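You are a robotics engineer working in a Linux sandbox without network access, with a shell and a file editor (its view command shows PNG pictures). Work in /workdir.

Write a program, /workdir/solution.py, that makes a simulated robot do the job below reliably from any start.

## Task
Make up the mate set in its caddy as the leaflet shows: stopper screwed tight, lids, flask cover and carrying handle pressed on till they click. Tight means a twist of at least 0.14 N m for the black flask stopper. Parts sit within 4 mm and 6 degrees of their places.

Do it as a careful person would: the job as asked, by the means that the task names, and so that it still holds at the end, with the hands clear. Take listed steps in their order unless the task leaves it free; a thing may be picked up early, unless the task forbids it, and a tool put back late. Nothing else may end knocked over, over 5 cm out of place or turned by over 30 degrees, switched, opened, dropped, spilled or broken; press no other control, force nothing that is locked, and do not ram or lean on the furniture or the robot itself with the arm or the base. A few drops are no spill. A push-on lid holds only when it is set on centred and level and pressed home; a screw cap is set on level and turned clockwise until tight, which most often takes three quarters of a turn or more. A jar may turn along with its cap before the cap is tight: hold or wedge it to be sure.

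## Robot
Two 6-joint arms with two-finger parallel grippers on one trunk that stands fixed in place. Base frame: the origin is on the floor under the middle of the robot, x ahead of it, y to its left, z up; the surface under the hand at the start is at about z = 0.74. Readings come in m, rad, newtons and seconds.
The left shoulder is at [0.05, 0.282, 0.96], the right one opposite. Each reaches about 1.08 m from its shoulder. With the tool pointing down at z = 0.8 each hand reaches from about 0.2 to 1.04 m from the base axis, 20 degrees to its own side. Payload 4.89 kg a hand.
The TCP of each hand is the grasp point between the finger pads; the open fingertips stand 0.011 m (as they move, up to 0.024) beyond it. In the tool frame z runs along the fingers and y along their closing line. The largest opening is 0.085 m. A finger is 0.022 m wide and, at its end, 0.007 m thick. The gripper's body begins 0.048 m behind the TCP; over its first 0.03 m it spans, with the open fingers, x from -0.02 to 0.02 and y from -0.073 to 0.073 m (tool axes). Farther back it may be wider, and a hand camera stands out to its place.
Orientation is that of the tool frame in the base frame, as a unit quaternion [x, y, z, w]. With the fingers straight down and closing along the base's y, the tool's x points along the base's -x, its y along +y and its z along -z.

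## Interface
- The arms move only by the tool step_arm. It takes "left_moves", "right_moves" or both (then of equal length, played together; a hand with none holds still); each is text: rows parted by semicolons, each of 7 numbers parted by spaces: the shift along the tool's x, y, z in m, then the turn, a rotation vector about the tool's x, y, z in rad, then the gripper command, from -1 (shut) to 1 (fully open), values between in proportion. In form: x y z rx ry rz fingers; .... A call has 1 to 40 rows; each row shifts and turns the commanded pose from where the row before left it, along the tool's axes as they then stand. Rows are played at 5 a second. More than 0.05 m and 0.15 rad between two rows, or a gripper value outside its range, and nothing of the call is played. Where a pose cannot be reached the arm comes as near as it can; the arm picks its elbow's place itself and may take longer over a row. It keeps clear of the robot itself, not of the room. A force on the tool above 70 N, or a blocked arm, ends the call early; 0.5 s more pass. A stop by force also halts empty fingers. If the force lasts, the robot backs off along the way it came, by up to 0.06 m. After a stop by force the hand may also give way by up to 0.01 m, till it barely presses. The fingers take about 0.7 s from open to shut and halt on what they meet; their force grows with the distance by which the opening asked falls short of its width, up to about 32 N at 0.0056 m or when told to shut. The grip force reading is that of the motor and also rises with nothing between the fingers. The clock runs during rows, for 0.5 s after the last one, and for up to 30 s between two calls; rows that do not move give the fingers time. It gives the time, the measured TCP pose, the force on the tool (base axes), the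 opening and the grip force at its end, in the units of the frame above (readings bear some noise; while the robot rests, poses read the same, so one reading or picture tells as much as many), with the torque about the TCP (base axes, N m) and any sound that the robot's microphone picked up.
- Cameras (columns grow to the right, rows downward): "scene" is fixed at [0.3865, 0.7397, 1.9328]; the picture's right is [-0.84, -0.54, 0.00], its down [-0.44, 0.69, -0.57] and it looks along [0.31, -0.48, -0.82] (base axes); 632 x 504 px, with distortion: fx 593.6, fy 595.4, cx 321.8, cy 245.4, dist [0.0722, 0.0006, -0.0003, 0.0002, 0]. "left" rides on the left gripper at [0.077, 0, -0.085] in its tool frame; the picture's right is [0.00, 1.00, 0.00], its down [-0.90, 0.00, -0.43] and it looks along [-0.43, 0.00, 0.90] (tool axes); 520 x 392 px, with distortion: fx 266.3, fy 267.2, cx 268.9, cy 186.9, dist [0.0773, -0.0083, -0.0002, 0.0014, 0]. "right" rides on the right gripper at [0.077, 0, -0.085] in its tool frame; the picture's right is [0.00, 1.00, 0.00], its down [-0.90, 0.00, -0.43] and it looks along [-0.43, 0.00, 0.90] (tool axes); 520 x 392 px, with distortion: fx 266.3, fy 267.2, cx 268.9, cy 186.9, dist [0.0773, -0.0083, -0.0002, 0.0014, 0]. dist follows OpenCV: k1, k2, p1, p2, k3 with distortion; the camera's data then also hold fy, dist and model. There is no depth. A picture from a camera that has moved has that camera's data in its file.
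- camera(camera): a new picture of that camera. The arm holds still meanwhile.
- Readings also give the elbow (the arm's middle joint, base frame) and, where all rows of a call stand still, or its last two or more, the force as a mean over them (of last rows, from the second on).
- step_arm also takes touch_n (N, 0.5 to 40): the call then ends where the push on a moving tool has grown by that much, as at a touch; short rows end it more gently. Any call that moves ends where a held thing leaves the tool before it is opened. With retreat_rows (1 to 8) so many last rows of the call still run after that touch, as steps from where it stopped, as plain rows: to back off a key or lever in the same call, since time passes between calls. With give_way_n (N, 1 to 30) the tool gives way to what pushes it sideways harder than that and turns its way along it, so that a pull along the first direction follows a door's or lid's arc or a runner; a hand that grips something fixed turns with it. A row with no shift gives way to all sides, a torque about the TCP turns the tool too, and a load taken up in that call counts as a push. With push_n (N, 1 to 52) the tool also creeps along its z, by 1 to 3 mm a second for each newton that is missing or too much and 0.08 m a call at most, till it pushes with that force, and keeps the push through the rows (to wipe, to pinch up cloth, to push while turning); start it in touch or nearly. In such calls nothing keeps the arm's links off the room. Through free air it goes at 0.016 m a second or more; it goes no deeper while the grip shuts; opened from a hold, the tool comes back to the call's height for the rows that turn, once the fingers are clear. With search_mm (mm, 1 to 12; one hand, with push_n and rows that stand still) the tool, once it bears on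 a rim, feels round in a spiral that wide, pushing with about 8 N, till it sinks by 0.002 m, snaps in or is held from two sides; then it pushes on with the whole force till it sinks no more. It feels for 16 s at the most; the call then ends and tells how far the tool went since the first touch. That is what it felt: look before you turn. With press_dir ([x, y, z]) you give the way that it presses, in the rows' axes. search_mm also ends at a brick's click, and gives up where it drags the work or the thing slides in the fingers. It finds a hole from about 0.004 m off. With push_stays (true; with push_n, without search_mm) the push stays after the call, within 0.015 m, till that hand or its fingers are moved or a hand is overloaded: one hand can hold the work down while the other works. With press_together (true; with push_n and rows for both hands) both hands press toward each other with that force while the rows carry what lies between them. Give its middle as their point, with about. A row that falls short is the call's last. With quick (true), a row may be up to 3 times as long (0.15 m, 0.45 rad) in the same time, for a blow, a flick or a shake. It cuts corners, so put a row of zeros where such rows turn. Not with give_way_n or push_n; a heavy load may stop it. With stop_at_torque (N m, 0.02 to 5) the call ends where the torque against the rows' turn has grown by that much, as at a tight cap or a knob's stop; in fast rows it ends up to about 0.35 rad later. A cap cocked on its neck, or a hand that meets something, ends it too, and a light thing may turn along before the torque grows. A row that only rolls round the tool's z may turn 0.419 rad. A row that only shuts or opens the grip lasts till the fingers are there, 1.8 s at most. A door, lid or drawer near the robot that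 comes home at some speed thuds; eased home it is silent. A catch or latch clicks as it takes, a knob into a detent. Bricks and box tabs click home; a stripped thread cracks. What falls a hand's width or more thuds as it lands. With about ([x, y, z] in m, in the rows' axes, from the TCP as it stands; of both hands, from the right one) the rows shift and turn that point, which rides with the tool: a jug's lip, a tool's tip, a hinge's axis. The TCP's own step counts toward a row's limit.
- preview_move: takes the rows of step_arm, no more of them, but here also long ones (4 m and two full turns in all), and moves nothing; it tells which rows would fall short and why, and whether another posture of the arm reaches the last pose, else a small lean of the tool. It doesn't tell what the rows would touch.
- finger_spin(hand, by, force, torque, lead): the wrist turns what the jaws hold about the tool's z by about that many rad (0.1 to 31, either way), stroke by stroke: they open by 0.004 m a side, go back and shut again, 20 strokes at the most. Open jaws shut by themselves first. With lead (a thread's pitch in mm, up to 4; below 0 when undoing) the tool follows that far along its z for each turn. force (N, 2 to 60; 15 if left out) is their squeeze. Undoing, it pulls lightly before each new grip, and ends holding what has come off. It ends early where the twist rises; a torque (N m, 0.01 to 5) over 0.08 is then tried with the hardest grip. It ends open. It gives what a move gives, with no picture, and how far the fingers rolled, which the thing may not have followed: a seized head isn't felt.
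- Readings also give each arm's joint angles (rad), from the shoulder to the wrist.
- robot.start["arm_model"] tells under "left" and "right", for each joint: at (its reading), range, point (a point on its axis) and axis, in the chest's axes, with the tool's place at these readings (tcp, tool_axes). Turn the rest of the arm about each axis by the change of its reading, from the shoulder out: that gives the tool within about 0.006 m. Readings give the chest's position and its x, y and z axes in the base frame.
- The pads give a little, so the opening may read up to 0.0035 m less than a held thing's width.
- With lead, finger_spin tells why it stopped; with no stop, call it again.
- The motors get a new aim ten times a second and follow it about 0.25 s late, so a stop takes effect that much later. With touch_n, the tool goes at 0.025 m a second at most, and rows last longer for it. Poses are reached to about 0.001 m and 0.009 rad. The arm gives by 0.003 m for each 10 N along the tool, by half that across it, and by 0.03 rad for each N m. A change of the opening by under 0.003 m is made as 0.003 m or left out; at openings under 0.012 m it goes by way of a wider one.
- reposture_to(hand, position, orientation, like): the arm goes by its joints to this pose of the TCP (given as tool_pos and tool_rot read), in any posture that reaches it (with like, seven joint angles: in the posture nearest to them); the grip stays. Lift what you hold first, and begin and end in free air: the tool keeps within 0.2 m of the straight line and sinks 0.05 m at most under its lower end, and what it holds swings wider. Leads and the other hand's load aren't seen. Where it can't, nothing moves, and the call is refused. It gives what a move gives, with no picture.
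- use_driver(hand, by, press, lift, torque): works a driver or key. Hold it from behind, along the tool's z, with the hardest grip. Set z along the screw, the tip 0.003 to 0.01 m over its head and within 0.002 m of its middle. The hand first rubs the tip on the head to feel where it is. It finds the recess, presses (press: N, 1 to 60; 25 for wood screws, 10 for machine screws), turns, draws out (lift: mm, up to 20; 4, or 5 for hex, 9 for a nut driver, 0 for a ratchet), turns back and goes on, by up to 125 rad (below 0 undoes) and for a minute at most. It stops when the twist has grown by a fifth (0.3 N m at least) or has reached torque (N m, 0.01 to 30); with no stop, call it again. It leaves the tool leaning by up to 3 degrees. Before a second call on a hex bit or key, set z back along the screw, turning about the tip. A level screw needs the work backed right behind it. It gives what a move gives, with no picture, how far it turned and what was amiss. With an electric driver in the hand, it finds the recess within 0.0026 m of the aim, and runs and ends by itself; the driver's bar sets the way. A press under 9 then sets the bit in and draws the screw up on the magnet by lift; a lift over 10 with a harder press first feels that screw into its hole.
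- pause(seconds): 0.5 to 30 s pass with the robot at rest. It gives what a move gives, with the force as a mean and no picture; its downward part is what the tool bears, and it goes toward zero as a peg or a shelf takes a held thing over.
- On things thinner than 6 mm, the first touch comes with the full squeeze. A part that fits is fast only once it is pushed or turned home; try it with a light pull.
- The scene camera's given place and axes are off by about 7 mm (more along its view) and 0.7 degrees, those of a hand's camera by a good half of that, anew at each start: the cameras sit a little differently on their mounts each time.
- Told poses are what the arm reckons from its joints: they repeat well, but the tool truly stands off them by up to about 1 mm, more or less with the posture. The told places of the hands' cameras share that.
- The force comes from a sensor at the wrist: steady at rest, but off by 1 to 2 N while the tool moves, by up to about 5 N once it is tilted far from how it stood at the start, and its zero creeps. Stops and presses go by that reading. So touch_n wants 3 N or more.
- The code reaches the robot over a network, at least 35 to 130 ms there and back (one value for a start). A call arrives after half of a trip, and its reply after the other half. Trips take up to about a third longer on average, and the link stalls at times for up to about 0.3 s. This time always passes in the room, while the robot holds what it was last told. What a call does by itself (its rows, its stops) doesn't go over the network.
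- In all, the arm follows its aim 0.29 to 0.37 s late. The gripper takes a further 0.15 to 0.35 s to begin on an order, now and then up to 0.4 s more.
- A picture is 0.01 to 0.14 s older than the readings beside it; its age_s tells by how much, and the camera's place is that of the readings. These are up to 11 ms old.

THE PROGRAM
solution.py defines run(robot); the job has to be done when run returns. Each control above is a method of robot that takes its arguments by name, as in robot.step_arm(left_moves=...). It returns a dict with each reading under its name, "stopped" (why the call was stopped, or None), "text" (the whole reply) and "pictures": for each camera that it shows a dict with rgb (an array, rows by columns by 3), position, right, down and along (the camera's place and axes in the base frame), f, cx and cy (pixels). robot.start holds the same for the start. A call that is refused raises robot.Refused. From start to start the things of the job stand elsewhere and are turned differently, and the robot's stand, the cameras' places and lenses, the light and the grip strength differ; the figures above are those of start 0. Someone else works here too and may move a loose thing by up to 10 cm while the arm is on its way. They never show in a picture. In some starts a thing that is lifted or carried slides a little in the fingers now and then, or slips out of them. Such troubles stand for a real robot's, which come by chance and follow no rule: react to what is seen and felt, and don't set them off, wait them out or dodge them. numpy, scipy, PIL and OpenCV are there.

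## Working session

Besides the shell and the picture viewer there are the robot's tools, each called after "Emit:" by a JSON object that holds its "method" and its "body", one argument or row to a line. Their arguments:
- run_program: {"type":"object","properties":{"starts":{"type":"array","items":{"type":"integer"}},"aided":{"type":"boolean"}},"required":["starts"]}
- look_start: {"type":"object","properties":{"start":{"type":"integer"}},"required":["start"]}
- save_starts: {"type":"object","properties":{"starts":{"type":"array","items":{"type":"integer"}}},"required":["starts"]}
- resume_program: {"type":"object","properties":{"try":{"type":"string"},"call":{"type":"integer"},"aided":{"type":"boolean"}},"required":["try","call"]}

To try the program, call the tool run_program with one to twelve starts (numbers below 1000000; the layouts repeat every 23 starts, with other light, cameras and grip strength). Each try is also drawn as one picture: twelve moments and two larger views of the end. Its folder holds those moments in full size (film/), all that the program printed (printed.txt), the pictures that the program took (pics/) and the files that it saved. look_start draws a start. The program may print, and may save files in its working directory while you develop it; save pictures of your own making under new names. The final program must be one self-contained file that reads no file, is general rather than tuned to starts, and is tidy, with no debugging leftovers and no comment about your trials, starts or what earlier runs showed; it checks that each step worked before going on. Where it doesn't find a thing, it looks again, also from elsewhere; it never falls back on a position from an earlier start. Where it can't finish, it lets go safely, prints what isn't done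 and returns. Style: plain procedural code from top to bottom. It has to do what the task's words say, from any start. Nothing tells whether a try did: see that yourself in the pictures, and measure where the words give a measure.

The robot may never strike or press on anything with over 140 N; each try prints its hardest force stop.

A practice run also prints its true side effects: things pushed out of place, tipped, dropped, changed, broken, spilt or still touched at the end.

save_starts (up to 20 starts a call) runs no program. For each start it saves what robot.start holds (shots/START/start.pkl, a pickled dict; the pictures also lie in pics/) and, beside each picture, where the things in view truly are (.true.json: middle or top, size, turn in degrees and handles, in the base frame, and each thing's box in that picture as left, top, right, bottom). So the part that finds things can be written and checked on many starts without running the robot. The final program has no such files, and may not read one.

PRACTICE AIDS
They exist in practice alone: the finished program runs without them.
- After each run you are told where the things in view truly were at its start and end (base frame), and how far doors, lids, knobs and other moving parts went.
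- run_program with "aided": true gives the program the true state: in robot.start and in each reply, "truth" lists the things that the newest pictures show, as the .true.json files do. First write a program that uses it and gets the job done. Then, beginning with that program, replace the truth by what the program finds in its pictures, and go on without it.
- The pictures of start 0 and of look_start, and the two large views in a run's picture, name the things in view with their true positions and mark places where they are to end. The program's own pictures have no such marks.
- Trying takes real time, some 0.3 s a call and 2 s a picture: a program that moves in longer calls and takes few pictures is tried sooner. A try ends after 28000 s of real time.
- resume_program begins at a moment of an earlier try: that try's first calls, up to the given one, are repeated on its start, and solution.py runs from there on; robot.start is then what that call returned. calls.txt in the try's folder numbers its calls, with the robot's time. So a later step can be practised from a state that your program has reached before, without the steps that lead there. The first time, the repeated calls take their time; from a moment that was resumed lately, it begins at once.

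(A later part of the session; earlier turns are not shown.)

Emit:
{"method": "run_program", "body": {
  "starts": [158,160,152,156,161,163,166,171]
}}

```text
start 158: the program ran to its end; ended at 1246 s after 565 calls; force stops 0; side effects: none; picture: runs/034_start158/film.png
truly, at the start (base frame, m): mate caddy middle [0.809, 0.123, 0.768], turned -157.0 degrees; caddy divider middle [0.83, 0.33, 0.784], turned 0.0 degrees; caddy divider middle [0.875, 0.33, 0.784], turned 0.0 degrees; caddy divider middle [0.92, 0.33, 0.784], turned 0.0 degrees; slim blue flask middle [1.067, 0.362, 0.767], turned 93.0 degrees; small wooden mate middle [0.745, 0.327, 0.791], turned -90.0 degrees; steel mate straw middle [0.93, 0.425, 0.826], turned -90.0 degrees; straw brush middle [0.93, 0.485, 0.814], turned -90.0 degrees; green yerba tin middle [0.91, -0.145, 0.789], turned -90.0 degrees; white pourer middle [0.913, -0.24, 0.764], turned 113.0 degrees; red sugar tin middle [1.011, -0.161, 0.784], turned -56.0 degrees; white pourer middle [0.815, -0.258, 0.764], turned 101.0 degrees; black flask stopper middle [0.99, 0.52, 0.754], turned -82.0 degrees; steel flask cover middle [0.722, 0.505, 0.771], turned -128.0 degrees; green tin lid middle [0.659, -0.099, 0.764], turned 64.0 degrees; red tin lid middle [0.726, -0.198, 0.769], turned 134.0 degrees
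truly, at the end (base frame, m): mate caddy middle [0.721, 0.077, 0.768], turned -73.0 degrees; caddy divider middle [0.712, 0.145, 0.781], turned -73.0 degrees; caddy divider middle [0.732, 0.08, 0.781], turned -73.0 degrees; caddy divider middle [0.752, 0.015, 0.781], turned -73.0 degrees; slim blue flask middle [0.701, 0.178, 0.819], turned 155.0 degrees; small wooden mate middle [0.763, -0.018, 0.788], turned -167.0 degrees; steel mate straw middle [0.664, 0.13, 0.821], turned -59.0 degrees; straw brush middle [0.704, 0.0, 0.808], turned -89.0 degrees; steel flask cover middle [0.701, 0.178, 0.894], turned -144.0 degrees; green tin lid middle [0.723, 0.112, 0.831], turned 178.0 degrees; red tin lid middle [0.744, 0.047, 0.831], turned 127.0 degrees; carrying handle middle [0.731, 0.08, 0.864], turned 107.0 degrees
The set is made up.
t 1246 cpu 112 packed 16 troubles 0

start 160: the program ran to its end; ended at 1236 s after 565 calls; force stops 0; side effects: none; picture: runs/034_start160/film.png
truly, at the start (base frame, m): mate caddy middle [0.751, 0.135, 0.768], turned -93.0 degrees; caddy divider middle [0.833, 0.378, 0.784], turned 1.0 degrees; caddy divider middle [0.878, 0.379, 0.784], turned 1.0 degrees; caddy divider middle [0.923, 0.379, 0.784], turned 1.0 degrees; slim blue flask middle [0.72, 0.666, 0.767], turned -175.0 degrees; small wooden mate middle [0.721, 0.397, 0.791], turned 90.0 degrees; steel mate straw middle [0.932, 0.474, 0.826], turned -89.0 degrees; straw brush middle [0.931, 0.534, 0.814], turned -89.0 degrees; green yerba tin middle [0.91, -0.095, 0.789], turned -90.0 degrees; white pourer middle [0.777, -0.222, 0.764], turned 93.0 degrees; red sugar tin middle [0.986, -0.128, 0.789], turned 85.0 degrees; white pourer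 middle [0.995, -0.05, 0.759], turned -101.0 degrees; black flask stopper middle [0.873, 0.616, 0.76], turned 179.0 degrees; steel flask cover middle [0.688, 0.568, 0.768], turned 109.0 degrees; green tin lid middle [0.689, -0.099, 0.769], turned 73.0 degrees; red tin lid middle [0.661, -0.207, 0.767], turned 97.0 degrees
truly, at the end (base frame, m): mate caddy middle [0.693, 0.12, 0.768], turned 90.0 degrees; caddy divider middle [0.684, 0.052, 0.781], turned -90.0 degrees; caddy divider middle [0.683, 0.12, 0.781], turned -90.0 degrees; caddy divider middle [0.682, 0.188, 0.781], turned -90.0 degrees; slim blue flask middle [0.683, 0.019, 0.819], turned 11.0 degrees; small wooden mate middle [0.682, 0.222, 0.788], turned -2.0 degrees; steel mate straw middle [0.733, 0.053, 0.821], turned -79.0 degrees; straw brush middle [0.732, 0.189, 0.808], turned -97.0 degrees; red sugar tin middle [0.683, 0.156, 0.786], turned 127.0 degrees; steel flask cover middle [0.683, 0.019, 0.894], turned 123.0 degrees; green tin lid middle [0.685, 0.085, 0.831], turned 42.0 degrees; red tin lid middle [0.683, 0.156, 0.831], turned 71.0 degrees; carrying handle middle [0.683, 0.12, 0.864], turned 90.0 degrees
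The set is made up.
t 1236 cpu 109 packed 16 troubles 0

start 152: the program ran to its end; ended at 1168 s after 559 calls; force stops 0; side effects: none; picture: runs/034_start152/film.png
truly, at the start (base frame, m): mate caddy middle [0.826, 0.131, 0.768], turned -13.0 degrees; caddy divider middle [0.83, 0.33, 0.784], turned 0.0 degrees; caddy divider middle [0.875, 0.33, 0.784], turned 0.0 degrees; caddy divider middle [0.92, 0.33, 0.784], turned 0.0 degrees; slim blue flask middle [0.87, 0.504, 0.822], turned -79.0 degrees; small wooden mate middle [0.713, 0.33, 0.791], turned -96.0 degrees; steel mate straw middle [0.93, 0.425, 0.826], turned -90.0 degrees; straw brush middle [0.93, 0.485, 0.813], turned -90.0 degrees; green yerba tin middle [0.944, -0.077, 0.784], turned 123.0 degrees; white pourer middle [0.817, -0.127, 0.764], turned -6.0 degrees; red sugar tin middle [0.999, -0.197, 0.785], turned -141.0 degrees; white pourer middle [0.813, -0.236, 0.764], turned -92.0 degrees; black flask stopper middle [0.644, 0.461, 0.76], turned -90.0 degrees; steel flask cover middle [0.785, 0.495, 0.771], turned -165.0 degrees; green tin lid middle [0.668, -0.098, 0.766], turned 178.0 degrees; red tin lid middle [0.728, -0.232, 0.769], turned 178.0 degrees
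truly, at the end (base frame, m): mate caddy middle [0.721, 0.075, 0.768], turned -73.0 degrees; caddy divider middle [0.711, 0.143, 0.781], turned -73.0 degrees; caddy divider middle [0.731, 0.078, 0.781], turned -73.0 degrees; caddy divider middle [0.751, 0.013, 0.781], turned -73.0 degrees; slim blue flask middle [0.7, 0.175, 0.819], turned -108.0 degrees; small wooden mate middle [0.761, -0.019, 0.788], turned -168.0 degrees; steel mate straw middle [0.663, 0.128, 0.821], turned -59.0 degrees; straw brush middle [0.703, -0.002, 0.808], turned -91.0 degrees; red sugar tin middle [0.741, 0.045, 0.786], turned -60.0 degrees; steel flask cover middle [0.7, 0.175, 0.894], turned 168.0 degrees; green tin lid middle [0.722, 0.112, 0.831], turned 164.0 degrees; red tin lid middle [0.741, 0.045, 0.831], turned -35.0 degrees; carrying handle middle [0.731, 0.078, 0.864], turned 107.0 degrees
The set is made up.
t 1168 cpu 104 packed 16 troubles 0

start 156: the program ran to its end; ended at 3922 s after 1547 calls; force stops 0; side effects: none; picture: runs/034_start156/film.png
truly, at the start (base frame, m): mate caddy middle [0.822, 0.06, 0.768], turned 161.0 degrees; caddy divider middle [0.821, 0.287, 0.784], turned -3.0 degrees; caddy divider middle [0.866, 0.284, 0.784], turned -3.0 degrees; caddy divider middle [0.911, 0.282, 0.784], turned -3.0 degrees; slim blue flask middle [0.793, 0.373, 0.822], turned 82.0 degrees; small wooden mate middle [0.736, 0.289, 0.791], turned -93.0 degrees; steel mate straw middle [0.926, 0.376, 0.826], turned -93.0 degrees; straw brush middle [0.93, 0.436, 0.813], turned -93.0 degrees; green yerba tin middle [0.853, -0.162, 0.789], turned 156.0 degrees; white pourer middle [1.005, -0.122, 0.753], turned 12.0 degrees; red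 sugar tin middle [1.018, -0.274, 0.783], turned -64.0 degrees; white pourer middle [0.82, -0.313, 0.764], turned 52.0 degrees; black flask stopper middle [0.877, 0.365, 0.765], turned -65.0 degrees; steel flask cover middle [0.756, 0.472, 0.771], turned 70.0 degrees; green tin lid middle [0.663, -0.181, 0.768], turned 92.0 degrees; red tin lid middle [0.675, -0.311, 0.769], turned 96.0 degrees
truly, at the end (base frame, m): mate caddy middle [0.753, 0.028, 0.768], turned 90.0 degrees; caddy divider middle [0.742, -0.04, 0.781], turned -90.0 degrees; caddy divider middle [0.743, 0.028, 0.781], turned -90.0 degrees; caddy divider middle [0.743, 0.096, 0.781], turned -90.0 degrees; slim blue flask middle [0.74, -0.075, 0.819], turned 40.0 degrees; small wooden mate middle [0.743, 0.131, 0.788], turned 176.0 degrees; steel mate straw middle [0.833, -0.22, 0.757], turned -93.0 degrees; straw brush middle [0.93, 0.436, 0.814], turned -93.0 degrees; green yerba tin middle [0.742, -0.005, 0.786], turned -118.0 degrees; red sugar tin middle [0.744, 0.064, 0.786], turned 9.0 degrees; steel flask cover middle [0.74, -0.075, 0.894], turned 26.0 degrees; green tin lid middle [0.742, -0.005, 0.831], turned 44.0 degrees; red tin lid middle [0.744, 0.064, 0.831], turned -170.0 degrees; carrying handle middle [0.83, -0.365, 0.858], turned 0.0 degrees; tin parts board middle [0.83, -0.27, 0.759], turned -90.0 degrees; small red t-shirt middle [0.87, -0.615, 0.776], its own corners (two of the hem, then the upper outer ends) [[0.875, -0.694, 0.745], [0.867, -0.622, 0.745], [0.969, -0.566, 0.745], [0.794, -0.67, 0.745]], the middle of its top edge [0.893, -0.531, 0.749], 20% lying open
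Stopped: the straw slipped out of the fingers.
Not done: straw, brush, handle.
t 3922 cpu 1052 packed 13 troubles 9

start 161: the program ran to its end; ended at 1199 s after 530 calls; force stops 0; side effects: none; picture: runs/034_start161/film.png
truly, at the start (base frame, m): mate caddy middle [0.843, 0.033, 0.768], turned 157.0 degrees; caddy divider middle [0.83, 0.28, 0.784], turned 0.0 degrees; caddy divider middle [0.875, 0.28, 0.784], turned 0.0 degrees; caddy divider middle [0.92, 0.28, 0.784], turned 0.0 degrees; slim blue flask middle [0.855, 0.43, 0.822], turned -90.0 degrees; small wooden mate middle [0.705, 0.307, 0.791], turned -102.0 degrees; steel mate straw middle [0.93, 0.375, 0.826], turned -90.0 degrees; straw brush middle [0.93, 0.435, 0.813], turned -90.0 degrees; green yerba tin middle [1.004, -0.126, 0.783], turned 135.0 degrees; white pourer middle [1.001, -0.292, 0.761], turned 1.0 degrees; red sugar tin middle [0.895, -0.296, 0.789], turned 83.0 degrees; white pourer middle [0.819, -0.299, 0.764], turned -70.0 degrees; black flask stopper middle [0.863, 0.356, 0.765], turned -65.0 degrees; steel flask cover middle [0.675, 0.482, 0.766], turned 125.0 degrees; green tin lid middle [0.664, -0.148, 0.764], turned 5.0 degrees; red tin lid middle [0.68, -0.315, 0.769], turned -91.0 degrees
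truly, at the end (base frame, m): mate caddy middle [0.752, 0.041, 0.768], turned 99.0 degrees; caddy divider middle [0.752, -0.028, 0.781], turned -81.0 degrees; caddy divider middle [0.742, 0.04, 0.781], turned -82.0 degrees; caddy divider middle [0.732, 0.107, 0.781], turned -81.0 degrees; slim blue flask middle [0.757, -0.06, 0.819], turned -118.0 degrees; small wooden mate middle [0.726, 0.14, 0.788], turned -176.0 degrees; steel mate straw middle [0.801, -0.02, 0.821], turned -54.0 degrees; straw brush middle [0.782, 0.114, 0.808], turned -83.0 degrees; green yerba tin middle [0.747, 0.006, 0.786], turned -153.0 degrees; red sugar tin middle [0.738, 0.074, 0.786], turned -120.0 degrees; steel flask cover middle [0.757, -0.06, 0.894], turned 138.0 degrees; green tin lid middle [0.747, 0.006, 0.831], turned -22.0 degrees; red tin lid middle [0.738, 0.074, 0.831], turned -89.0 degrees; carrying handle middle [0.742, 0.04, 0.864], turned 99.0 degrees
The set is made up.
t 1199 cpu 100 packed 16 troubles 0

start 163: the program ran to its end; ended at 1892 s after 759 calls; force stops 0; side effects: none; picture: runs/034_start163/film.png
truly, at the start (base frame, m): mate caddy middle [0.778, 0.126, 0.768], turned -177.0 degrees; caddy divider middle [0.83, 0.33, 0.784], turned 0.0 degrees; caddy divider middle [0.875, 0.33, 0.784], turned 0.0 degrees; caddy divider middle [0.92, 0.33, 0.784], turned 0.0 degrees; slim blue flask middle [0.966, 0.626, 0.767], turned 175.0 degrees; small wooden mate middle [0.702, 0.332, 0.791], turned -41.0 degrees; steel mate straw middle [0.93, 0.425, 0.826], turned -90.0 degrees; straw brush middle [0.93, 0.485, 0.814], turned -90.0 degrees; green yerba tin middle [1.036, -0.203, 0.769], turned 94.0 degrees; white pourer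 middle [0.791, -0.146, 0.764], turned -89.0 degrees; red sugar tin middle [0.879, -0.239, 0.789], turned -89.0 degrees; white pourer middle [0.791, -0.228, 0.764], turned 135.0 degrees; black flask stopper middle [0.661, 0.493, 0.754], turned 21.0 degrees; steel flask cover middle [0.825, 0.52, 0.771], turned 24.0 degrees; green tin lid middle [0.671, -0.137, 0.769], turned 140.0 degrees; red tin lid middle [0.68, -0.226, 0.769], turned -166.0 degrees
truly, at the end (base frame, m): mate caddy middle [0.732, 0.073, 0.768], turned 99.0 degrees; caddy divider middle [0.733, 0.005, 0.781], turned -81.0 degrees; caddy divider middle [0.722, 0.072, 0.781], turned -81.0 degrees; caddy divider middle [0.712, 0.139, 0.781], turned -81.0 degrees; slim blue flask middle [0.738, -0.031, 0.819], turned -33.0 degrees; small wooden mate middle [0.706, 0.172, 0.788], turned -112.0 degrees; steel mate straw middle [0.781, 0.012, 0.821], turned -72.0 degrees; straw brush middle [0.761, 0.147, 0.808], turned -83.0 degrees; green yerba tin middle [0.727, 0.04, 0.787], turned -71.0 degrees; red sugar tin middle [0.718, 0.107, 0.786], turned 4.0 degrees; steel flask cover middle [0.738, -0.031, 0.894], turned -25.0 degrees; green tin lid middle [0.727, 0.039, 0.831], turned 68.0 degrees; red tin lid middle [0.718, 0.107, 0.831], turned -167.0 degrees; carrying handle middle [0.722, 0.072, 0.864], turned 99.0 degrees
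The set is made up.
t 1892 cpu 256 packed 16 troubles 3

start 166: the program ran to its end; ended at 1353 s after 599 calls; force stops 0; side effects: none; picture: runs/034_start166/film.png
truly, at the start (base frame, m): mate caddy middle [0.778, 0.148, 0.768], turned 91.0 degrees; caddy divider middle [0.83, 0.38, 0.784], turned 0.0 degrees; caddy divider middle [0.875, 0.38, 0.784], turned 0.0 degrees; caddy divider middle [0.92, 0.38, 0.784], turned 0.0 degrees; slim blue flask middle [0.878, 0.557, 0.822], turned 86.0 degrees; small wooden mate middle [0.746, 0.41, 0.791], turned 151.0 degrees; steel mate straw middle [0.93, 0.475, 0.826], turned -90.0 degrees; straw brush middle [0.93, 0.535, 0.813], turned -90.0 degrees; green yerba tin middle [1.003, 0.009, 0.778], turned -87.0 degrees; white pourer middle [0.883, -0.029, 0.758], turned -34.0 degrees; red sugar tin middle [0.923, -0.119, 0.789], turned 101.0 degrees; white pourer middle [1.012, -0.161, 0.755], turned -77.0 degrees; black flask stopper middle [0.829, 0.451, 0.765], turned -86.0 degrees; steel flask cover middle [0.731, 0.548, 0.771], turned 92.0 degrees; green tin lid middle [0.677, -0.09, 0.769], turned 8.0 degrees; red tin lid middle [0.74, -0.19, 0.769], turned 180.0 degrees
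truly, at the end (base frame, m): mate caddy middle [0.691, 0.12, 0.768], turned 90.0 degrees; caddy divider middle [0.681, 0.052, 0.781], turned -90.0 degrees; caddy divider middle [0.681, 0.12, 0.781], turned -90.0 degrees; caddy divider middle [0.681, 0.188, 0.781], turned -90.0 degrees; slim blue flask middle [0.68, 0.018, 0.819], turned 56.0 degrees; small wooden mate middle [0.681, 0.221, 0.788], turned 53.0 degrees; steel mate straw middle [0.731, 0.051, 0.821], turned -78.0 degrees; straw brush middle [0.73, 0.187, 0.808], turned -94.0 degrees; green yerba tin middle [0.682, 0.086, 0.786], turned 46.0 degrees; red sugar tin middle [0.681, 0.154, 0.786], turned -45.0 degrees; steel flask cover middle [0.68, 0.018, 0.894], turned 58.0 degrees; green tin lid middle [0.682, 0.086, 0.831], turned -65.0 degrees; red tin lid middle [0.681, 0.154, 0.831], turned 163.0 degrees; carrying handle middle [0.681, 0.12, 0.864], turned 90.0 degrees
The set is made up.
t 1353 cpu 117 packed 16 troubles 2

start 171: the program ran to its end; ended at 1620 s after 689 calls; force stops 0; side effects: none; picture: runs/034_start171/film.png
truly, at the start (base frame, m): mate caddy middle [0.825, -0.052, 0.768], turned -91.0 degrees; caddy divider middle [0.83, 0.18, 0.784], turned 0.0 degrees; caddy divider middle [0.875, 0.18, 0.784], turned 0.0 degrees; caddy divider middle [0.92, 0.18, 0.784], turned 0.0 degrees; slim blue flask middle [0.853, 0.481, 0.767], turned 179.0 degrees; small wooden mate middle [0.702, 0.133, 0.791], turned 140.0 degrees; steel mate straw middle [0.93, 0.275, 0.826], turned -90.0 degrees; straw brush middle [0.93, 0.335, 0.814], turned -90.0 degrees; green yerba tin middle [0.839, -0.267, 0.789], turned -108.0 degrees; white pourer middle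 [1.006, -0.356, 0.76], turned -135.0 degrees; red sugar tin middle [0.945, -0.181, 0.768], turned 169.0 degrees; white pourer middle [0.827, -0.392, 0.764], turned -91.0 degrees; black flask stopper middle [0.641, 0.285, 0.76], turned -87.0 degrees; steel flask cover middle [0.763, 0.338, 0.771], turned 37.0 degrees; green tin lid middle [0.694, -0.233, 0.765], turned -72.0 degrees; red tin lid middle [0.736, -0.356, 0.769], turned 152.0 degrees
truly, at the end (base frame, m): mate caddy middle [0.732, -0.037, 0.768], turned -108.0 degrees; caddy divider middle [0.763, 0.025, 0.781], turned -108.0 degrees; caddy divider middle [0.742, -0.04, 0.781], turned -108.0 degrees; caddy divider middle [0.721, -0.105, 0.781], turned -107.0 degrees; slim blue flask middle [0.772, 0.058, 0.819], turned 151.0 degrees; small wooden mate middle [0.712, -0.138, 0.788], turned 39.0 degrees; steel mate straw middle [0.714, 0.04, 0.821], turned -77.0 degrees; straw brush middle [0.674, -0.09, 0.808], turned -125.0 degrees; green yerba tin middle [0.751, -0.008, 0.786], turned -42.0 degrees; red sugar tin middle [0.732, -0.074, 0.786], turned -52.0 degrees; steel flask cover middle [0.772, 0.058, 0.894], turned 9.0 degrees; green tin lid middle [0.751, -0.008, 0.831], turned -117.0 degrees; red tin lid middle [0.732, -0.074, 0.831], turned -164.0 degrees; carrying handle middle [0.742, -0.04, 0.864], turned 73.0 degrees
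The set is made up.
t 1620 cpu 154 packed 16 troubles 2
```

```bash
cd /workdir; for d in runs/034_*; do echo == $d; grep -E "^(DROP|TROUBLE|GIVEUP|rake|Traceback|hunt)" $d/log.txt | cut -c1-100 | uniq -c; done; awk '/==== straw/{f=1} f' runs/034_start156/log.txt | grep -E "^(====|TROUBLE|plan|     rest|down|rake|hunt|touch|width|ground)|load|left the" | cut -c1-150 | head -70
```

```text
== runs/034_start152
== runs/034_start156
      1 TROUBLE the straw slipped out of the fingers
      3 TROUBLE there is no way to grip the straw
      2 TROUBLE the straw slipped out of the fingers
      2 TROUBLE the fingers did not get hold of the straw
      1 TROUBLE the straw slipped out of the fingers
== runs/034_start158
== runs/034_start160
== runs/034_start161
== runs/034_start163
      1 TROUBLE the divider 1 slipped out of the fingers
      1 TROUBLE the red tin is not where it should be
      1 rake handle [ 0.5 -0.9  0. ] left [[ 322.1 -557.9 -764.8]
      1 rake handle None None None
      1 TROUBLE there is no way to grip the handle
== runs/034_start166
      1 TROUBLE the red lid slipped out of the fingers
      1 TROUBLE the handle does not sit in its place
== runs/034_start171
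      1 TROUBLE the red tin slipped out of the fingers
      1 TROUBLE the pourer 1 slipped out of the fingers
==== straw call 416 t 921
plan straw left pitch 0 lean 0/0 roll 3/49 open 31/31 room 12.2/12.2 to [792.4 -38.1 746.1]
width 6.7 6.6
  load0 straw [0.3 0.  0.1] [-0.   0.1  0. ] n45 e78 w56 c48
#427 t944 step l {} F [ 0.1 -0.6  0.3] M [7. 4. 2.] w0.0 stop 12: the held thing left the tool
TROUBLE the straw slipped out of the fingers
==== straw call 459 t 1028
     rest straw [886.7 108.6 745.3] 
plan straw left pitch 85 lean 7/12 roll 93/32 open 31/14 room 2.3/1.5 to [ 865.  -215.   757.3]
ground True 2.9
width 7.1 6.6
  load0 straw [ 0.2 -0.  -0.1] [-0.  0. -0.] n53 e82 w75 c68
  load0 straw [-0.   0.1  0. ] [-0. -0.  0.] n55 e82 w75 c65
down -1.3
     rest straw [789.6 401.3 755.8] 
plan straw left pitch 85 lean 7/12 roll -51/32 open 31/14 room 2.4/1.5 to [ 865.  -215.   757.3]
ground True 3.6
width 7.1 6.6
  load0 straw [-0.1  0.1 -0. ] [-0. -0.  0.] n53 e85 w72 c65
  load0 straw [0. 0. 0.] [-0.  0.  0.] n52 e81 w73 c64
down -1.3
     rest straw [789.8 400.9 755.8] 
plan straw left pitch 85 lean 7/12 roll -51/32 open 31/14 room 2.4/1.5 to [ 865.  -215.   757.3]
ground True 3.0
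width 7.1 6.6
  load0 straw [0.2 0.1 0. ] [-0.   0.   0.1] n50 e82 w68 c65
  load0 straw [ 0.2  0.1 -0. ] [-0.  0.  0.] n50 e81 w69 c66
down -1.5
     rest straw [804.8 429.9 755.9] 
plan straw left pitch 85 lean 7/12 roll -12/32 open 31/14 room 2.2/1.5 to [ 865.  -215.   757.3]
ground True 0.9
width 7.1 6.6
  load0 straw [-0.   0.1 -0.1] [-0.   0.   0.1] n50 e84 w72 c64
  load0 straw [-0.1  0.2 -0. ] [-0.  -0.   0.1] n50 e84 w73 c65
down -1.2
     rest straw [ 790.  -212.6  756.2] 
plan straw right pitch 100 lean 9/10 roll 5/5 open 31/31 room 4.1/5.1 to [ 925.  -215.   757.3]
ground True 1.1
width 6.7 6.6
  load0 straw [0.3 0.  0.1] [-0.  0.  0.] n48 e80 w56 c66
  load0 straw [ 0.3 -0.1  0.1] [ 0.  0. -0.] n49 e81 w61 c66
down -1.5
     rest straw [ 850.6 -213.8  756. ] 
plan straw right pitch 100 lean 8/10 roll 5/1 open 31/31 room 4.1/5.0 to [ 925.  -275.   757.3]
ground True 3.1
width 7.1 6.6
  load0 straw [0.2 0.  0. ] [-0.  0.  0.] n43 e84 w65 c65
  load0 straw [ 0.1 -0.1  0. ] [0. 0. 0.] n44 e81 w59 c64
down -0.8
     rest straw [ 849.5 -274.1  756. ] 
plan straw right pitch 90 lean 2/0 roll 1/1 open 31/31 room 3.9/5.6 to [ 865.  -275.   757.3]
ground True 3.9
width 7.1 6.6
  load0 straw [-0.4 -0.  -0.1] [ 0. -0. -0.] n50 e84 w74 c61
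  load0 straw [-0.5 -0.1  0. ] [ 0.  -0.1 -0. ] n50 e81 w74 c63
down -1.5
TROUBLE there is no way to grip the straw
==== straw call 669 t 1567
     rest straw [ 790.2 -273.8  756.1] 
plan straw right pitch 95 lean 3/5 roll 1/1 open 31/31 room 4.3/5.3 to [ 940.  -275.   757.3]
ground True 2.7
width 7.1 6.6
  load0 straw [-0.4 -0.   0.1] [ 0.  -0.1 -0. ] n50 e79 w70 c63
  load0 straw [-0.2 -0.1  0. ] [ 0. -0. -0.] n48 e80 w68 c63
down -1.4
     rest straw [ 865.3 -275.7  756.1] 
plan straw right pitch 100 lean 8/10 roll 1/4 open 31/31 room 4.0/4.9 to [ 940.  -230.   757.3]
ground True 3.2
width 7.1 6.6
  load0 straw [-0.1 -0.1 -0. ] [0. 0. 0.] n45 e80 w57 c65
```

```bash
cd /workdir/dev; wc -l p*.py; cat p8_plan.py
```

```text
    88 p1_geom.py
   135 p2_shape.py
    91 p3_parts.py
   265 p4_arm.py
   254 p5_see.py
   270 p6_find.py
   280 p7_track.py
   275 p8_plan.py
   498 p9_job.py
    15 pic.py
    17 pk.py
  2188 total


# ---------------------------------------------------------------- choosing grips

STANDOFF = 0.07     # the hand comes to a grip, and leaves it, from this far back along its fingers
LIFT = 0.06         # and lifts a thing off, and lowers it, from this high up
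RAKE = 0.05         # what cannot be gripped is shoved this far
WAY_IN = [(0, STANDOFF * k) for k in (0, 0.25, 0.55, 1)] + [(up, STANDOFF) for up in (0.025, 0.05, 0.08, 0.12)]
ENDWISE = pose(Z * 0.038) @ turn(X * np.pi / 2)
ACROSS = pose(Z * 0.033) @ turn(X * np.pi / 2)
ROUND_BAR = [pose(Z * 0.204) @ turn(X * a) @ pose(-Z * 0.204) for a in (-1.57, -1.2, -0.8, 0.8, 1.2, 1.57)]
GRIPS = {   # width; height on the axis that the pads hold, its distance from their tips and from their middle (mm); cost; axes
    'flask': [(55.2, 112, 16, 0, 0), (55.2, 85, 12, 0, 0.2), (55.2, 100, 6, 0, 0.5), (55.2, 50, 8, 0, 0.9)],
    'mate': [(56.4, 68, 16, 0, 0), (56.4, 70, 6, 4, 0.3), (55.2, 45, 8, 0, 0.6)],
    'stopper': [(40, 22, 6, 0, 0), (40, 21, 4, 5, 0.2), (40, 22, 10, 0, 0.3), (40, 17, 4, -4, 0.6)],
    'cover': [(55.2, 24, 15, 0, 0), (55.2, 26, 6, 4, 0.3), (55.2, 14, 5, 4, 0.8)],
    'straw': [(6.6, 132, 14, 0, 0), (6.6, 128, 3, -7, 0.5), (6.6, 78, 3, 0, 0.6), (6.6, 70, 1, 8, 0.9)],
    'brush': [(11.6, 105, 14, 0, 0), (11.6, 112, 3, -7, 0.5), (11.6, 95, 4, 0, 0.6), (11.6, 80, 1, 8, 0.9)],
    'handle': [(19.8, 204, 13, 0, 0), (19.8, 204, 7, 0, 0.3), *[(19.8, 204, 6, 0, 1, site) for site in ROUND_BAR],
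               *[(7.8, 204, 4, 0, 2 + abs(x) * 10, pose(X * x) @ site) for x in (-0.11, -0.07, 0.07, 0.11) for site in ROUND_BAR[::5]]],
    'caddy': [(9, 36, 12, 0, 0, flat(0, 0.0355 * s, 0, yaw)) for s in BOTH for yaw in (0, np.pi)],
    **dict.fromkeys(('green tin', 'red tin'), [(55.2, 56, 13, 0, 0), (55.2, 56, 6, 4, 0.3), (55.2, 40, 8, 0, 0.6),
                                               (55.2, 22, 5, 0, 0.9), (76, 10, 6, 0, 2.5, ENDWISE)]),
    **dict.fromkeys(('green lid', 'red lid'), [(56.8, 22, 14, 0, 0), (56.8, 24, 6, 4, 0.3), (56.8, 12, 5, 4, 0.8)]),
    **dict.fromkeys(DIVIDERS, [(68.6, 56, 12, 0, 0), (68.6, 57, 4, 5, 0.3), (68.6, 62, 1, -10, 0.6), (68.6, 30, 1, 10, 0.9),
                               (6, 54, 14, 0, 0.7, turn(Z * np.pi / 2)), (66, 8, 1, -10, 0.9, ACROSS)]),
    **dict.fromkeys(POURERS, [(17.6, 19, 6.5, 0, 0), (17.6, 18, 4, 6, 0.2), (48.8, 9.5, 4, 0, 0.8)])}

failed_grips = []


def grips_for(name, steepest):
    """Tool poses in a thing's axes, each with the width there and a cost, the cheapest first.

    Grips that cost 2 or more serve only to shift a thing. A kind of grip that has gone wrong twice costs more, and
    after that it is left out.
    """
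    grips = []
    for (width, height, depth, aside, cost, *site), degrees in itertools.product(GRIPS[name], range(-150, 151, 5)):
        pitch, balls = np.radians(degrees), gripper_balls(width * MM)
        pads = pose([-np.sign(pitch) * aside * MM, 0, depth * MM - fingertip(width * MM)])
        G = (site[0] if site else STILL) @ facing(Z * height * MM, 0, pitch) @ pads
        if angle(G[:3, 2], -Z) < np.radians(steepest + 1) and (cost < 1 or abs(degrees) <= 40) and (cost < 2 or steepest > 90):
            alike = sum(known == name and np.linalg.norm(G[:3, 3] - H[:3, 3]) < 0.012 and abs(G[2, 2] - H[2, 2]) < 0.1
                        for known, H in failed_grips)
            if alike < 3 and (distance(MODELS[name], apply(G, balls[:, :3])) - balls[:, 3]).min() > -0.0012:
                grips.append((G, width * MM, cost + abs(pitch) + 0.1 * (pitch > 0) + max(alike - 1, 0)))
    return sorted(grips, key=lambda grip: grip[2])


def twins(name, T):
    """The poses in which a thing looks the same as at T."""
    m = MODELS[name]
    flips = [STILL] + [pose(m['centre']) @ turn(X * np.pi) @ pose(-m['centre'])] * (m['kind'] == 'plate')
    return np.array([T @ F @ turn(Z * a) for F in flips for a in circle({'round': 96, 'caddy': 1}.get(m['kind'], 2))])


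def ease_of(q):
    """How far the joints are from their limits."""
    return np.minimum(np.minimum(q - LOWEST, HIGHEST - q).min(-1), 0.5) - 0.05 * np.abs(q[..., 5])


def least_room(hand, tools, shifts, width, things):
    """For each tool pose, the least room at those shifts (up, and back along the fingers) from it that the arm reaches."""
    if not len(tools):
        return np.zeros(0)
    poses = np.concatenate([pose(Z * up) @ tools @ pose(-Z * back) for up, back in shifts])
    room = np.where(reaches(hand, poses), clearance(hand, poses, width, None, things), 0.04)
    return room.reshape(len(shifts), -1).min(0)


def best_stance(hand, name, T, G, width):
    """How the hand best stands at grip G of a thing at T: its merit, the room it has, its pose and its opening."""
    tools = twins(name, T) @ G
    tools = tools[reaches(hand, tools) & reaches(hand, tools @ pose(-Z * STANDOFF)) & reaches(hand, pose(Z * LIFT) @ tools)]
    tools = tools[(tools @ CAMERA)[:, 2, 3] > world['table'][2, 3] + 0.02]
    tools = tools[::len(tools) // 25 + 1]
    others = {known: U for known, U in world.items() if known != name and not (name == 'caddy' and known in packed)}
    best, shut = (-1, -1, None, None), np.full(len(tools), 0.04)
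    for shifts in ([(0, 0)], [(0.03, 0), (0.07, 0)], [(0.05, 0), (0.1, 0), (0.13, 0), (0.17, 0)]):
        shut = np.minimum(shut, least_room(hand, tools, shifts, width, others))
        tools, shut = tools[shut > 0], shut[shut > 0]
    for spare in (0.024, 0.014, 0.007) if len(tools) else ():
        opening = min(width + spare, WIDEST)
        room = least_room(hand, tools, WAY_IN, opening, {**others, name: T})
        merit = np.minimum(room, 0.01) + 0.5 * np.minimum(shut, 0.01) + 0.004 * ease_of(joints(hand, tools))
        k = merit.argmax()
        if merit[k] > best[0]:
            best = (merit[k], min(room[k], shut[k]), tools[k], opening)
        if best[1] > 0.008:
            break
    return best


def plan_move(name, start, goals, steepest, useful=lambda goal: True):
    """The best way to take a thing at start and leave it at the first useful goal that can be served; or None."""
    grips = grips_for(name, steepest)
    taking = functools.lru_cache(None)(lambda k, hand: best_stance(hand, name, start, *grips[k][:2]))
    for goal in goals:
        best = None
        for (k, (G, width, cost)), hand in itertools.product(enumerate(grips), HANDS):
            if best and best['merit'] > 0.012 - 0.006 * cost:
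                break
            take = taking(k, hand)
            leave = best_stance(hand, name, goal, G, width) if take[1] > 0.001 else take
            merit = min(take[0], leave[0]) + 0.1 * max(take[0], leave[0]) - 0.006 * cost
            if min(take[1], leave[1]) > 0.001 and (not best or merit > best['merit']):
                best = dict(merit=merit, hand=hand, name=name, width=width, take=inverse(start) @ take[2], opening=take[3],
                            grip=G, goal=goal)
                best.update(leave=leave[2] @ inverse(G), parting=leave[3], room=(take[1], leave[1]))  # DEV
        if best and useful(goal):
            return best


def caddy_places(now):
    """Poses for the caddy at which the hands reach their parts' places; with room round it and off the edge at first."""
    m, places = MODELS['caddy'], []
    others = {name: T for name, T in world.items() if name not in ['table', 'caddy', *packed]}
    for x, y, k in np.ndindex(9, 31, 10):
        T = flat(table_edge() + 0.07 + 0.01 * x, 0.01 * y - 0.12, world['table'][2, 3], (k // 5 - 0.5) * np.pi + (k % 5 - 2) * 0.15)
        points = apply(T, m['edges'][::5, :3])
        far = max(np.linalg.norm(apply(T, [-X * end, X * end])[:, :2] - arms[hand]['base'][:2], axis=1).max()
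                  for hand, end in zip(HANDS, (0.102, 0.07)))
        if points[:, 0].min() > table_edge() + 0.02 and far < 0.9:
            cost = 3 * max(far - 0.86, 0) - min(T[0, 3], 0.74) + 0.01 * abs(k % 5 - 2) + 0.004 * abs(difference(now, T)[5])
            places.append((cost, T, points))
    gaps = gap_to_things(np.array([points for _, _, points in places]), np.zeros(len(places[0][2])), others)
    merits = [np.minimum(gap, 0.03) * 4 - cost for gap, (cost, _, _) in zip(gaps, places)]
    return [places[k][1] for k in np.argsort(merits)[::-1] if gaps[k] > 0.008][:8]


def free_poses(name, R, near, count):
    """Poses in which a thing, turned by R, rests on level ground within easy reach and with room round it; the best first."""
    m, places = MODELS[name], table_grid(0.015)
    right, left = sorted(world.get(board, STILL)[1, 3] for board in FIXTURES[:2])
    places = places[(places[:, 0] > table_edge() + 0.06) & (places[:, 0] < 0.95) & (places[:, 1] > right - 0.06) & (places[:, 1] < left + 0.1)]
    poses = settle(m, R, m['centre'], places)
    points = m['hull'][::len(m['hull']) // 60 + 1] @ R[:3, :3].T + poses[:, None, :3, 3]
    body = points if name != 'handle' else patch_of(m)[::9] @ R[:3, :3].T + poses[:, None, :3, 3]
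    under = ground(np.concatenate([body + compass(a) * (0.008 + 0.022 * (name == 'handle')) for a in circle(4)], 1))
    others = {known: T for known, T in world.items() if known not in (name, 'table')}
    marks = np.vstack([apply(T, MODELS[known]['hull']) for known, T in others.items()])
    marks = marks[marks[:, 2] > ground(marks) + 0.003]
    room = cKDTree(marks[:, :2]).query(points[..., :2])[0].min(1)
    out = np.min([np.linalg.norm(places[:, :2] - arm['base'][:2], axis=1) for arm in arms.values()], axis=0)
    merit = np.minimum(room, 0.06) - 0.04 * np.linalg.norm((places - near)[:, :2], axis=1) - np.maximum(out - 0.83, 0)
    merit[(np.ptp(under, axis=1) > 0) | (room < 0.01) | (points[..., 0].min(1) < table_edge() + 0.02)] = -np.inf
    found = []
    while len(found) < count and np.isfinite(merit.max()):
        found.append(poses[merit.argmax()])
        merit[np.linalg.norm(places - places[merit.argmax()], axis=1) < 0.06] = -np.inf
    return found


def resting_poses(name, now):
    """Poses in which a thing can be left: upright, or else lying, best with its top towards the robot; at need from 0.012 m up."""
    if name == 'caddy':
        return caddy_places(now)
    poses = [] if name in ('handle', *SLENDER) else free_poses(name, STILL, now[:3, 3], 6)
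    for a in (0, -0.7, 0.7, -1.57, 1.57, -2.4, 2.4, np.pi):
        R = turn(Z * (a - np.pi / 2)) @ turn(X * np.pi / 2) if name == 'handle' else turn(Z * a) @ turn(-Y * np.pi / 2)
        poses += free_poses(name, R, now[:3, 3], 6 if name == 'handle' else 4)
    return poses + [pose(Z * 0.012) @ T for T in poses if T[2, 2] < 0.5]


def plan_aside(name):
    return plan_move(name, world[name], resting_poses(name, world[name]), 150)


def plan_direct(name, start):
    """The move that takes a part from start straight to its place; or None."""
    goals = caddy_places(start) if name == 'caddy' else [seat_of(name)]
    for steepest in [45 if name == 'caddy' else STEPS[name][4]] + [90] * (name in RACKS):
        plan = plan_move(name, start, goals, steepest)
        if plan:
            return dict(plan, direct=True)


def plan_fetch(name, been=()):
    """The move that takes a part to its place, or else one that leaves it handier, at a pose where it has not yet been."""
    start = world[name]
    plan = plan_direct(name, start)
    if plan:
        return plan
    goals = [T for T in resting_poses(name, start)
             if all(np.linalg.norm((T - U)[:3, 3]) > 0.04 or angle(T[:3, 2], U[:3, 2]) > 0.1 for U in [start, *been])]
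    upright = [T for T in goals if T[2, 2] > 0.5]

    def handy(T):
        return T[2, 2] > 0.5 or headroom(name, T).min() < 0.005 and (plan_move(name, T, upright, 90) or plan_direct(name, T))

    return plan_move(name, start, goals, 150, handy) or plan_move(name, start, goals, 150)


def plan_clearing(name, planner):
    """A move that takes away a loose thing which keeps the planner from finding a move for a part; or None."""
    hull, lifted = apply(world[name], MODELS[name]['hull']), {}
    loose = [known for known in LOOSE[1:] if known in world and known != name and known not in packed]
    loose.sort(key=lambda known: distance(MODELS[known], apply(inverse(world[known]), hull)).min() + 0.15 * (known in RACKS))
    for known in loose:
        lifted[known] = world.pop(known)
        if planner(name):
            world.update(lifted)
            return plan_aside(known)
    world.update(lifted)


def raking_stroke(name, way):
    """A hand and the pose from which its shut fingertips, going that way, shove a thing along; the lowest there is, or None."""
    m, T = MODELS[name], world[name]
    hull, others = apply(T, m['hull']), {known: U for known, U in world.items() if known != name}
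    gaps = gap_to_things(hull + Z * 0.003 + way * np.linspace(0, RAKE + 0.015, 7)[:, None, None], np.zeros(len(hull)), others)
    if gaps[0] < -0.0045 or gaps.min() < min(gaps[0], 0.002) - 0.001 or hull[:, 0].min() + way[0] * 0.12 < table_edge():
        return None
    path = np.array([pose(way * k) for k in np.arange(-m['reach'] - 0.03, m['reach'], 0.002)])
    for share, lean, yaw, hand in itertools.product((0.3, 0.5, 0.7, 0.82, 0.9), (0, 0.35, 0.7, 0.87, 1.05), circle(12), HANDS):
        height = hull[:, 2].min() + share * min(np.ptp(hull[:, 2]), 0.055) + 0.011 * np.sin(lean)
        tools = path @ facing([*apply(T, m['centre'])[:2], height], yaw, lean) @ pose(-Z * fingertip(0))
        own = clearance(hand, tools, 0, None, {name: T})
        met = np.flatnonzero((own < 0.0015) & (own > -1))
        if len(met) and own[met].min() < -0.002:
            start = tools[max(met[0] - 1, 0)]
            way_in = np.array([start @ pose(-Z * back) for back in np.linspace(0, STANDOFF, 6)])
            stroke = np.array([pose(way * k) @ start for k in np.linspace(0, RAKE, 6)])
            if min(clearance(hand, way_in, 0, None, world).min(), clearance(hand, stroke, 0, None, others).min()) > 0.0005:
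                return hand, start


def plan_raking(name):
    """The way in which a thing is best shoved so that it can be gripped, with the hand and its starting pose; or None."""
    T, best = world[name], (-1, None)
    for way in map(compass, circle(12)):
        stroke = raking_stroke(name, way)
        if stroke:
            world[name] = pose(way * RAKE) @ T
            plan = plan_aside(name)
            world[name] = T
            merit = (plan['merit'] if plan else -0.1) - 0.002 * way[0]
            best = max(best, (merit, (way, *stroke)), key=lambda choice: choice[0])
    return best[1]


def boxed_in():
    """The parts that the hands could no longer fetch once those before them stand in the caddy."""
    before, found = dict(world), []
    for name in STEPS:
        if name in world and STEPS[name][0] in world:
            found += [] if name in RACKS or plan_fetch(name) else [name]
            world[name] = seat_of(name)
    world.update(before)
    return found


def plan_screwing():
    """Which hand holds the flask, its pose, and the poses through which the other hand can turn the stopper."""
    flask, best = world['flask'], (0, None, None, None)
    tops = np.array([facing(flask[:3, 3] + Z * (0.147 + fingertip(0.04)), yaw) for yaw in circle(24)])
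    others = {name: T for name, T in world.items() if name not in ('flask', 'stopper')}
    for helper in HANDS:
        worker = other(helper)
        turns = tops[np.argsort(-arms[worker]['side'] * joints(worker, tops)[:, 5])]
        free, balls = clearance(worker, turns, 0.056, None, others) > 0.008, arm_balls(worker, turns, 0.056, None)
        grips = [facing(Z * height, 0, lean) for height in (0.093, 0.1) for lean in (1.4, 1.3)]
        for tool in np.concatenate([twins('flask', flask)[::4] @ G for G in grips]) if free.any() else ():
            room = clearance(helper, tool @ np.array([pose(-Z * STANDOFF * k) for k in (0, 0.3, 0.6, 1.2)]), 0.075, None, world).min()
            if room > 0.003:
                apart = gap_to_arm(*balls, helper, tool, 0.055)
                clear = np.flatnonzero(free & (apart > 0.018))
                stroke = max(np.split(clear, np.flatnonzero(np.diff(clear) > 1) + 1), key=len)[1:16]
                merit = min(room, 0.008) + 0.0005 * len(stroke) + 0.004 * ease_of(joints(helper, tool)) + 0.3 * np.median(apart)
                if len(stroke) > 4 and merit > best[0]:
                    best = (merit, helper, tool, turns[stroke])
    if not best[1]:
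        raise Trouble('there is no way to hold the flask and turn its stopper')
    return best[1:]
```

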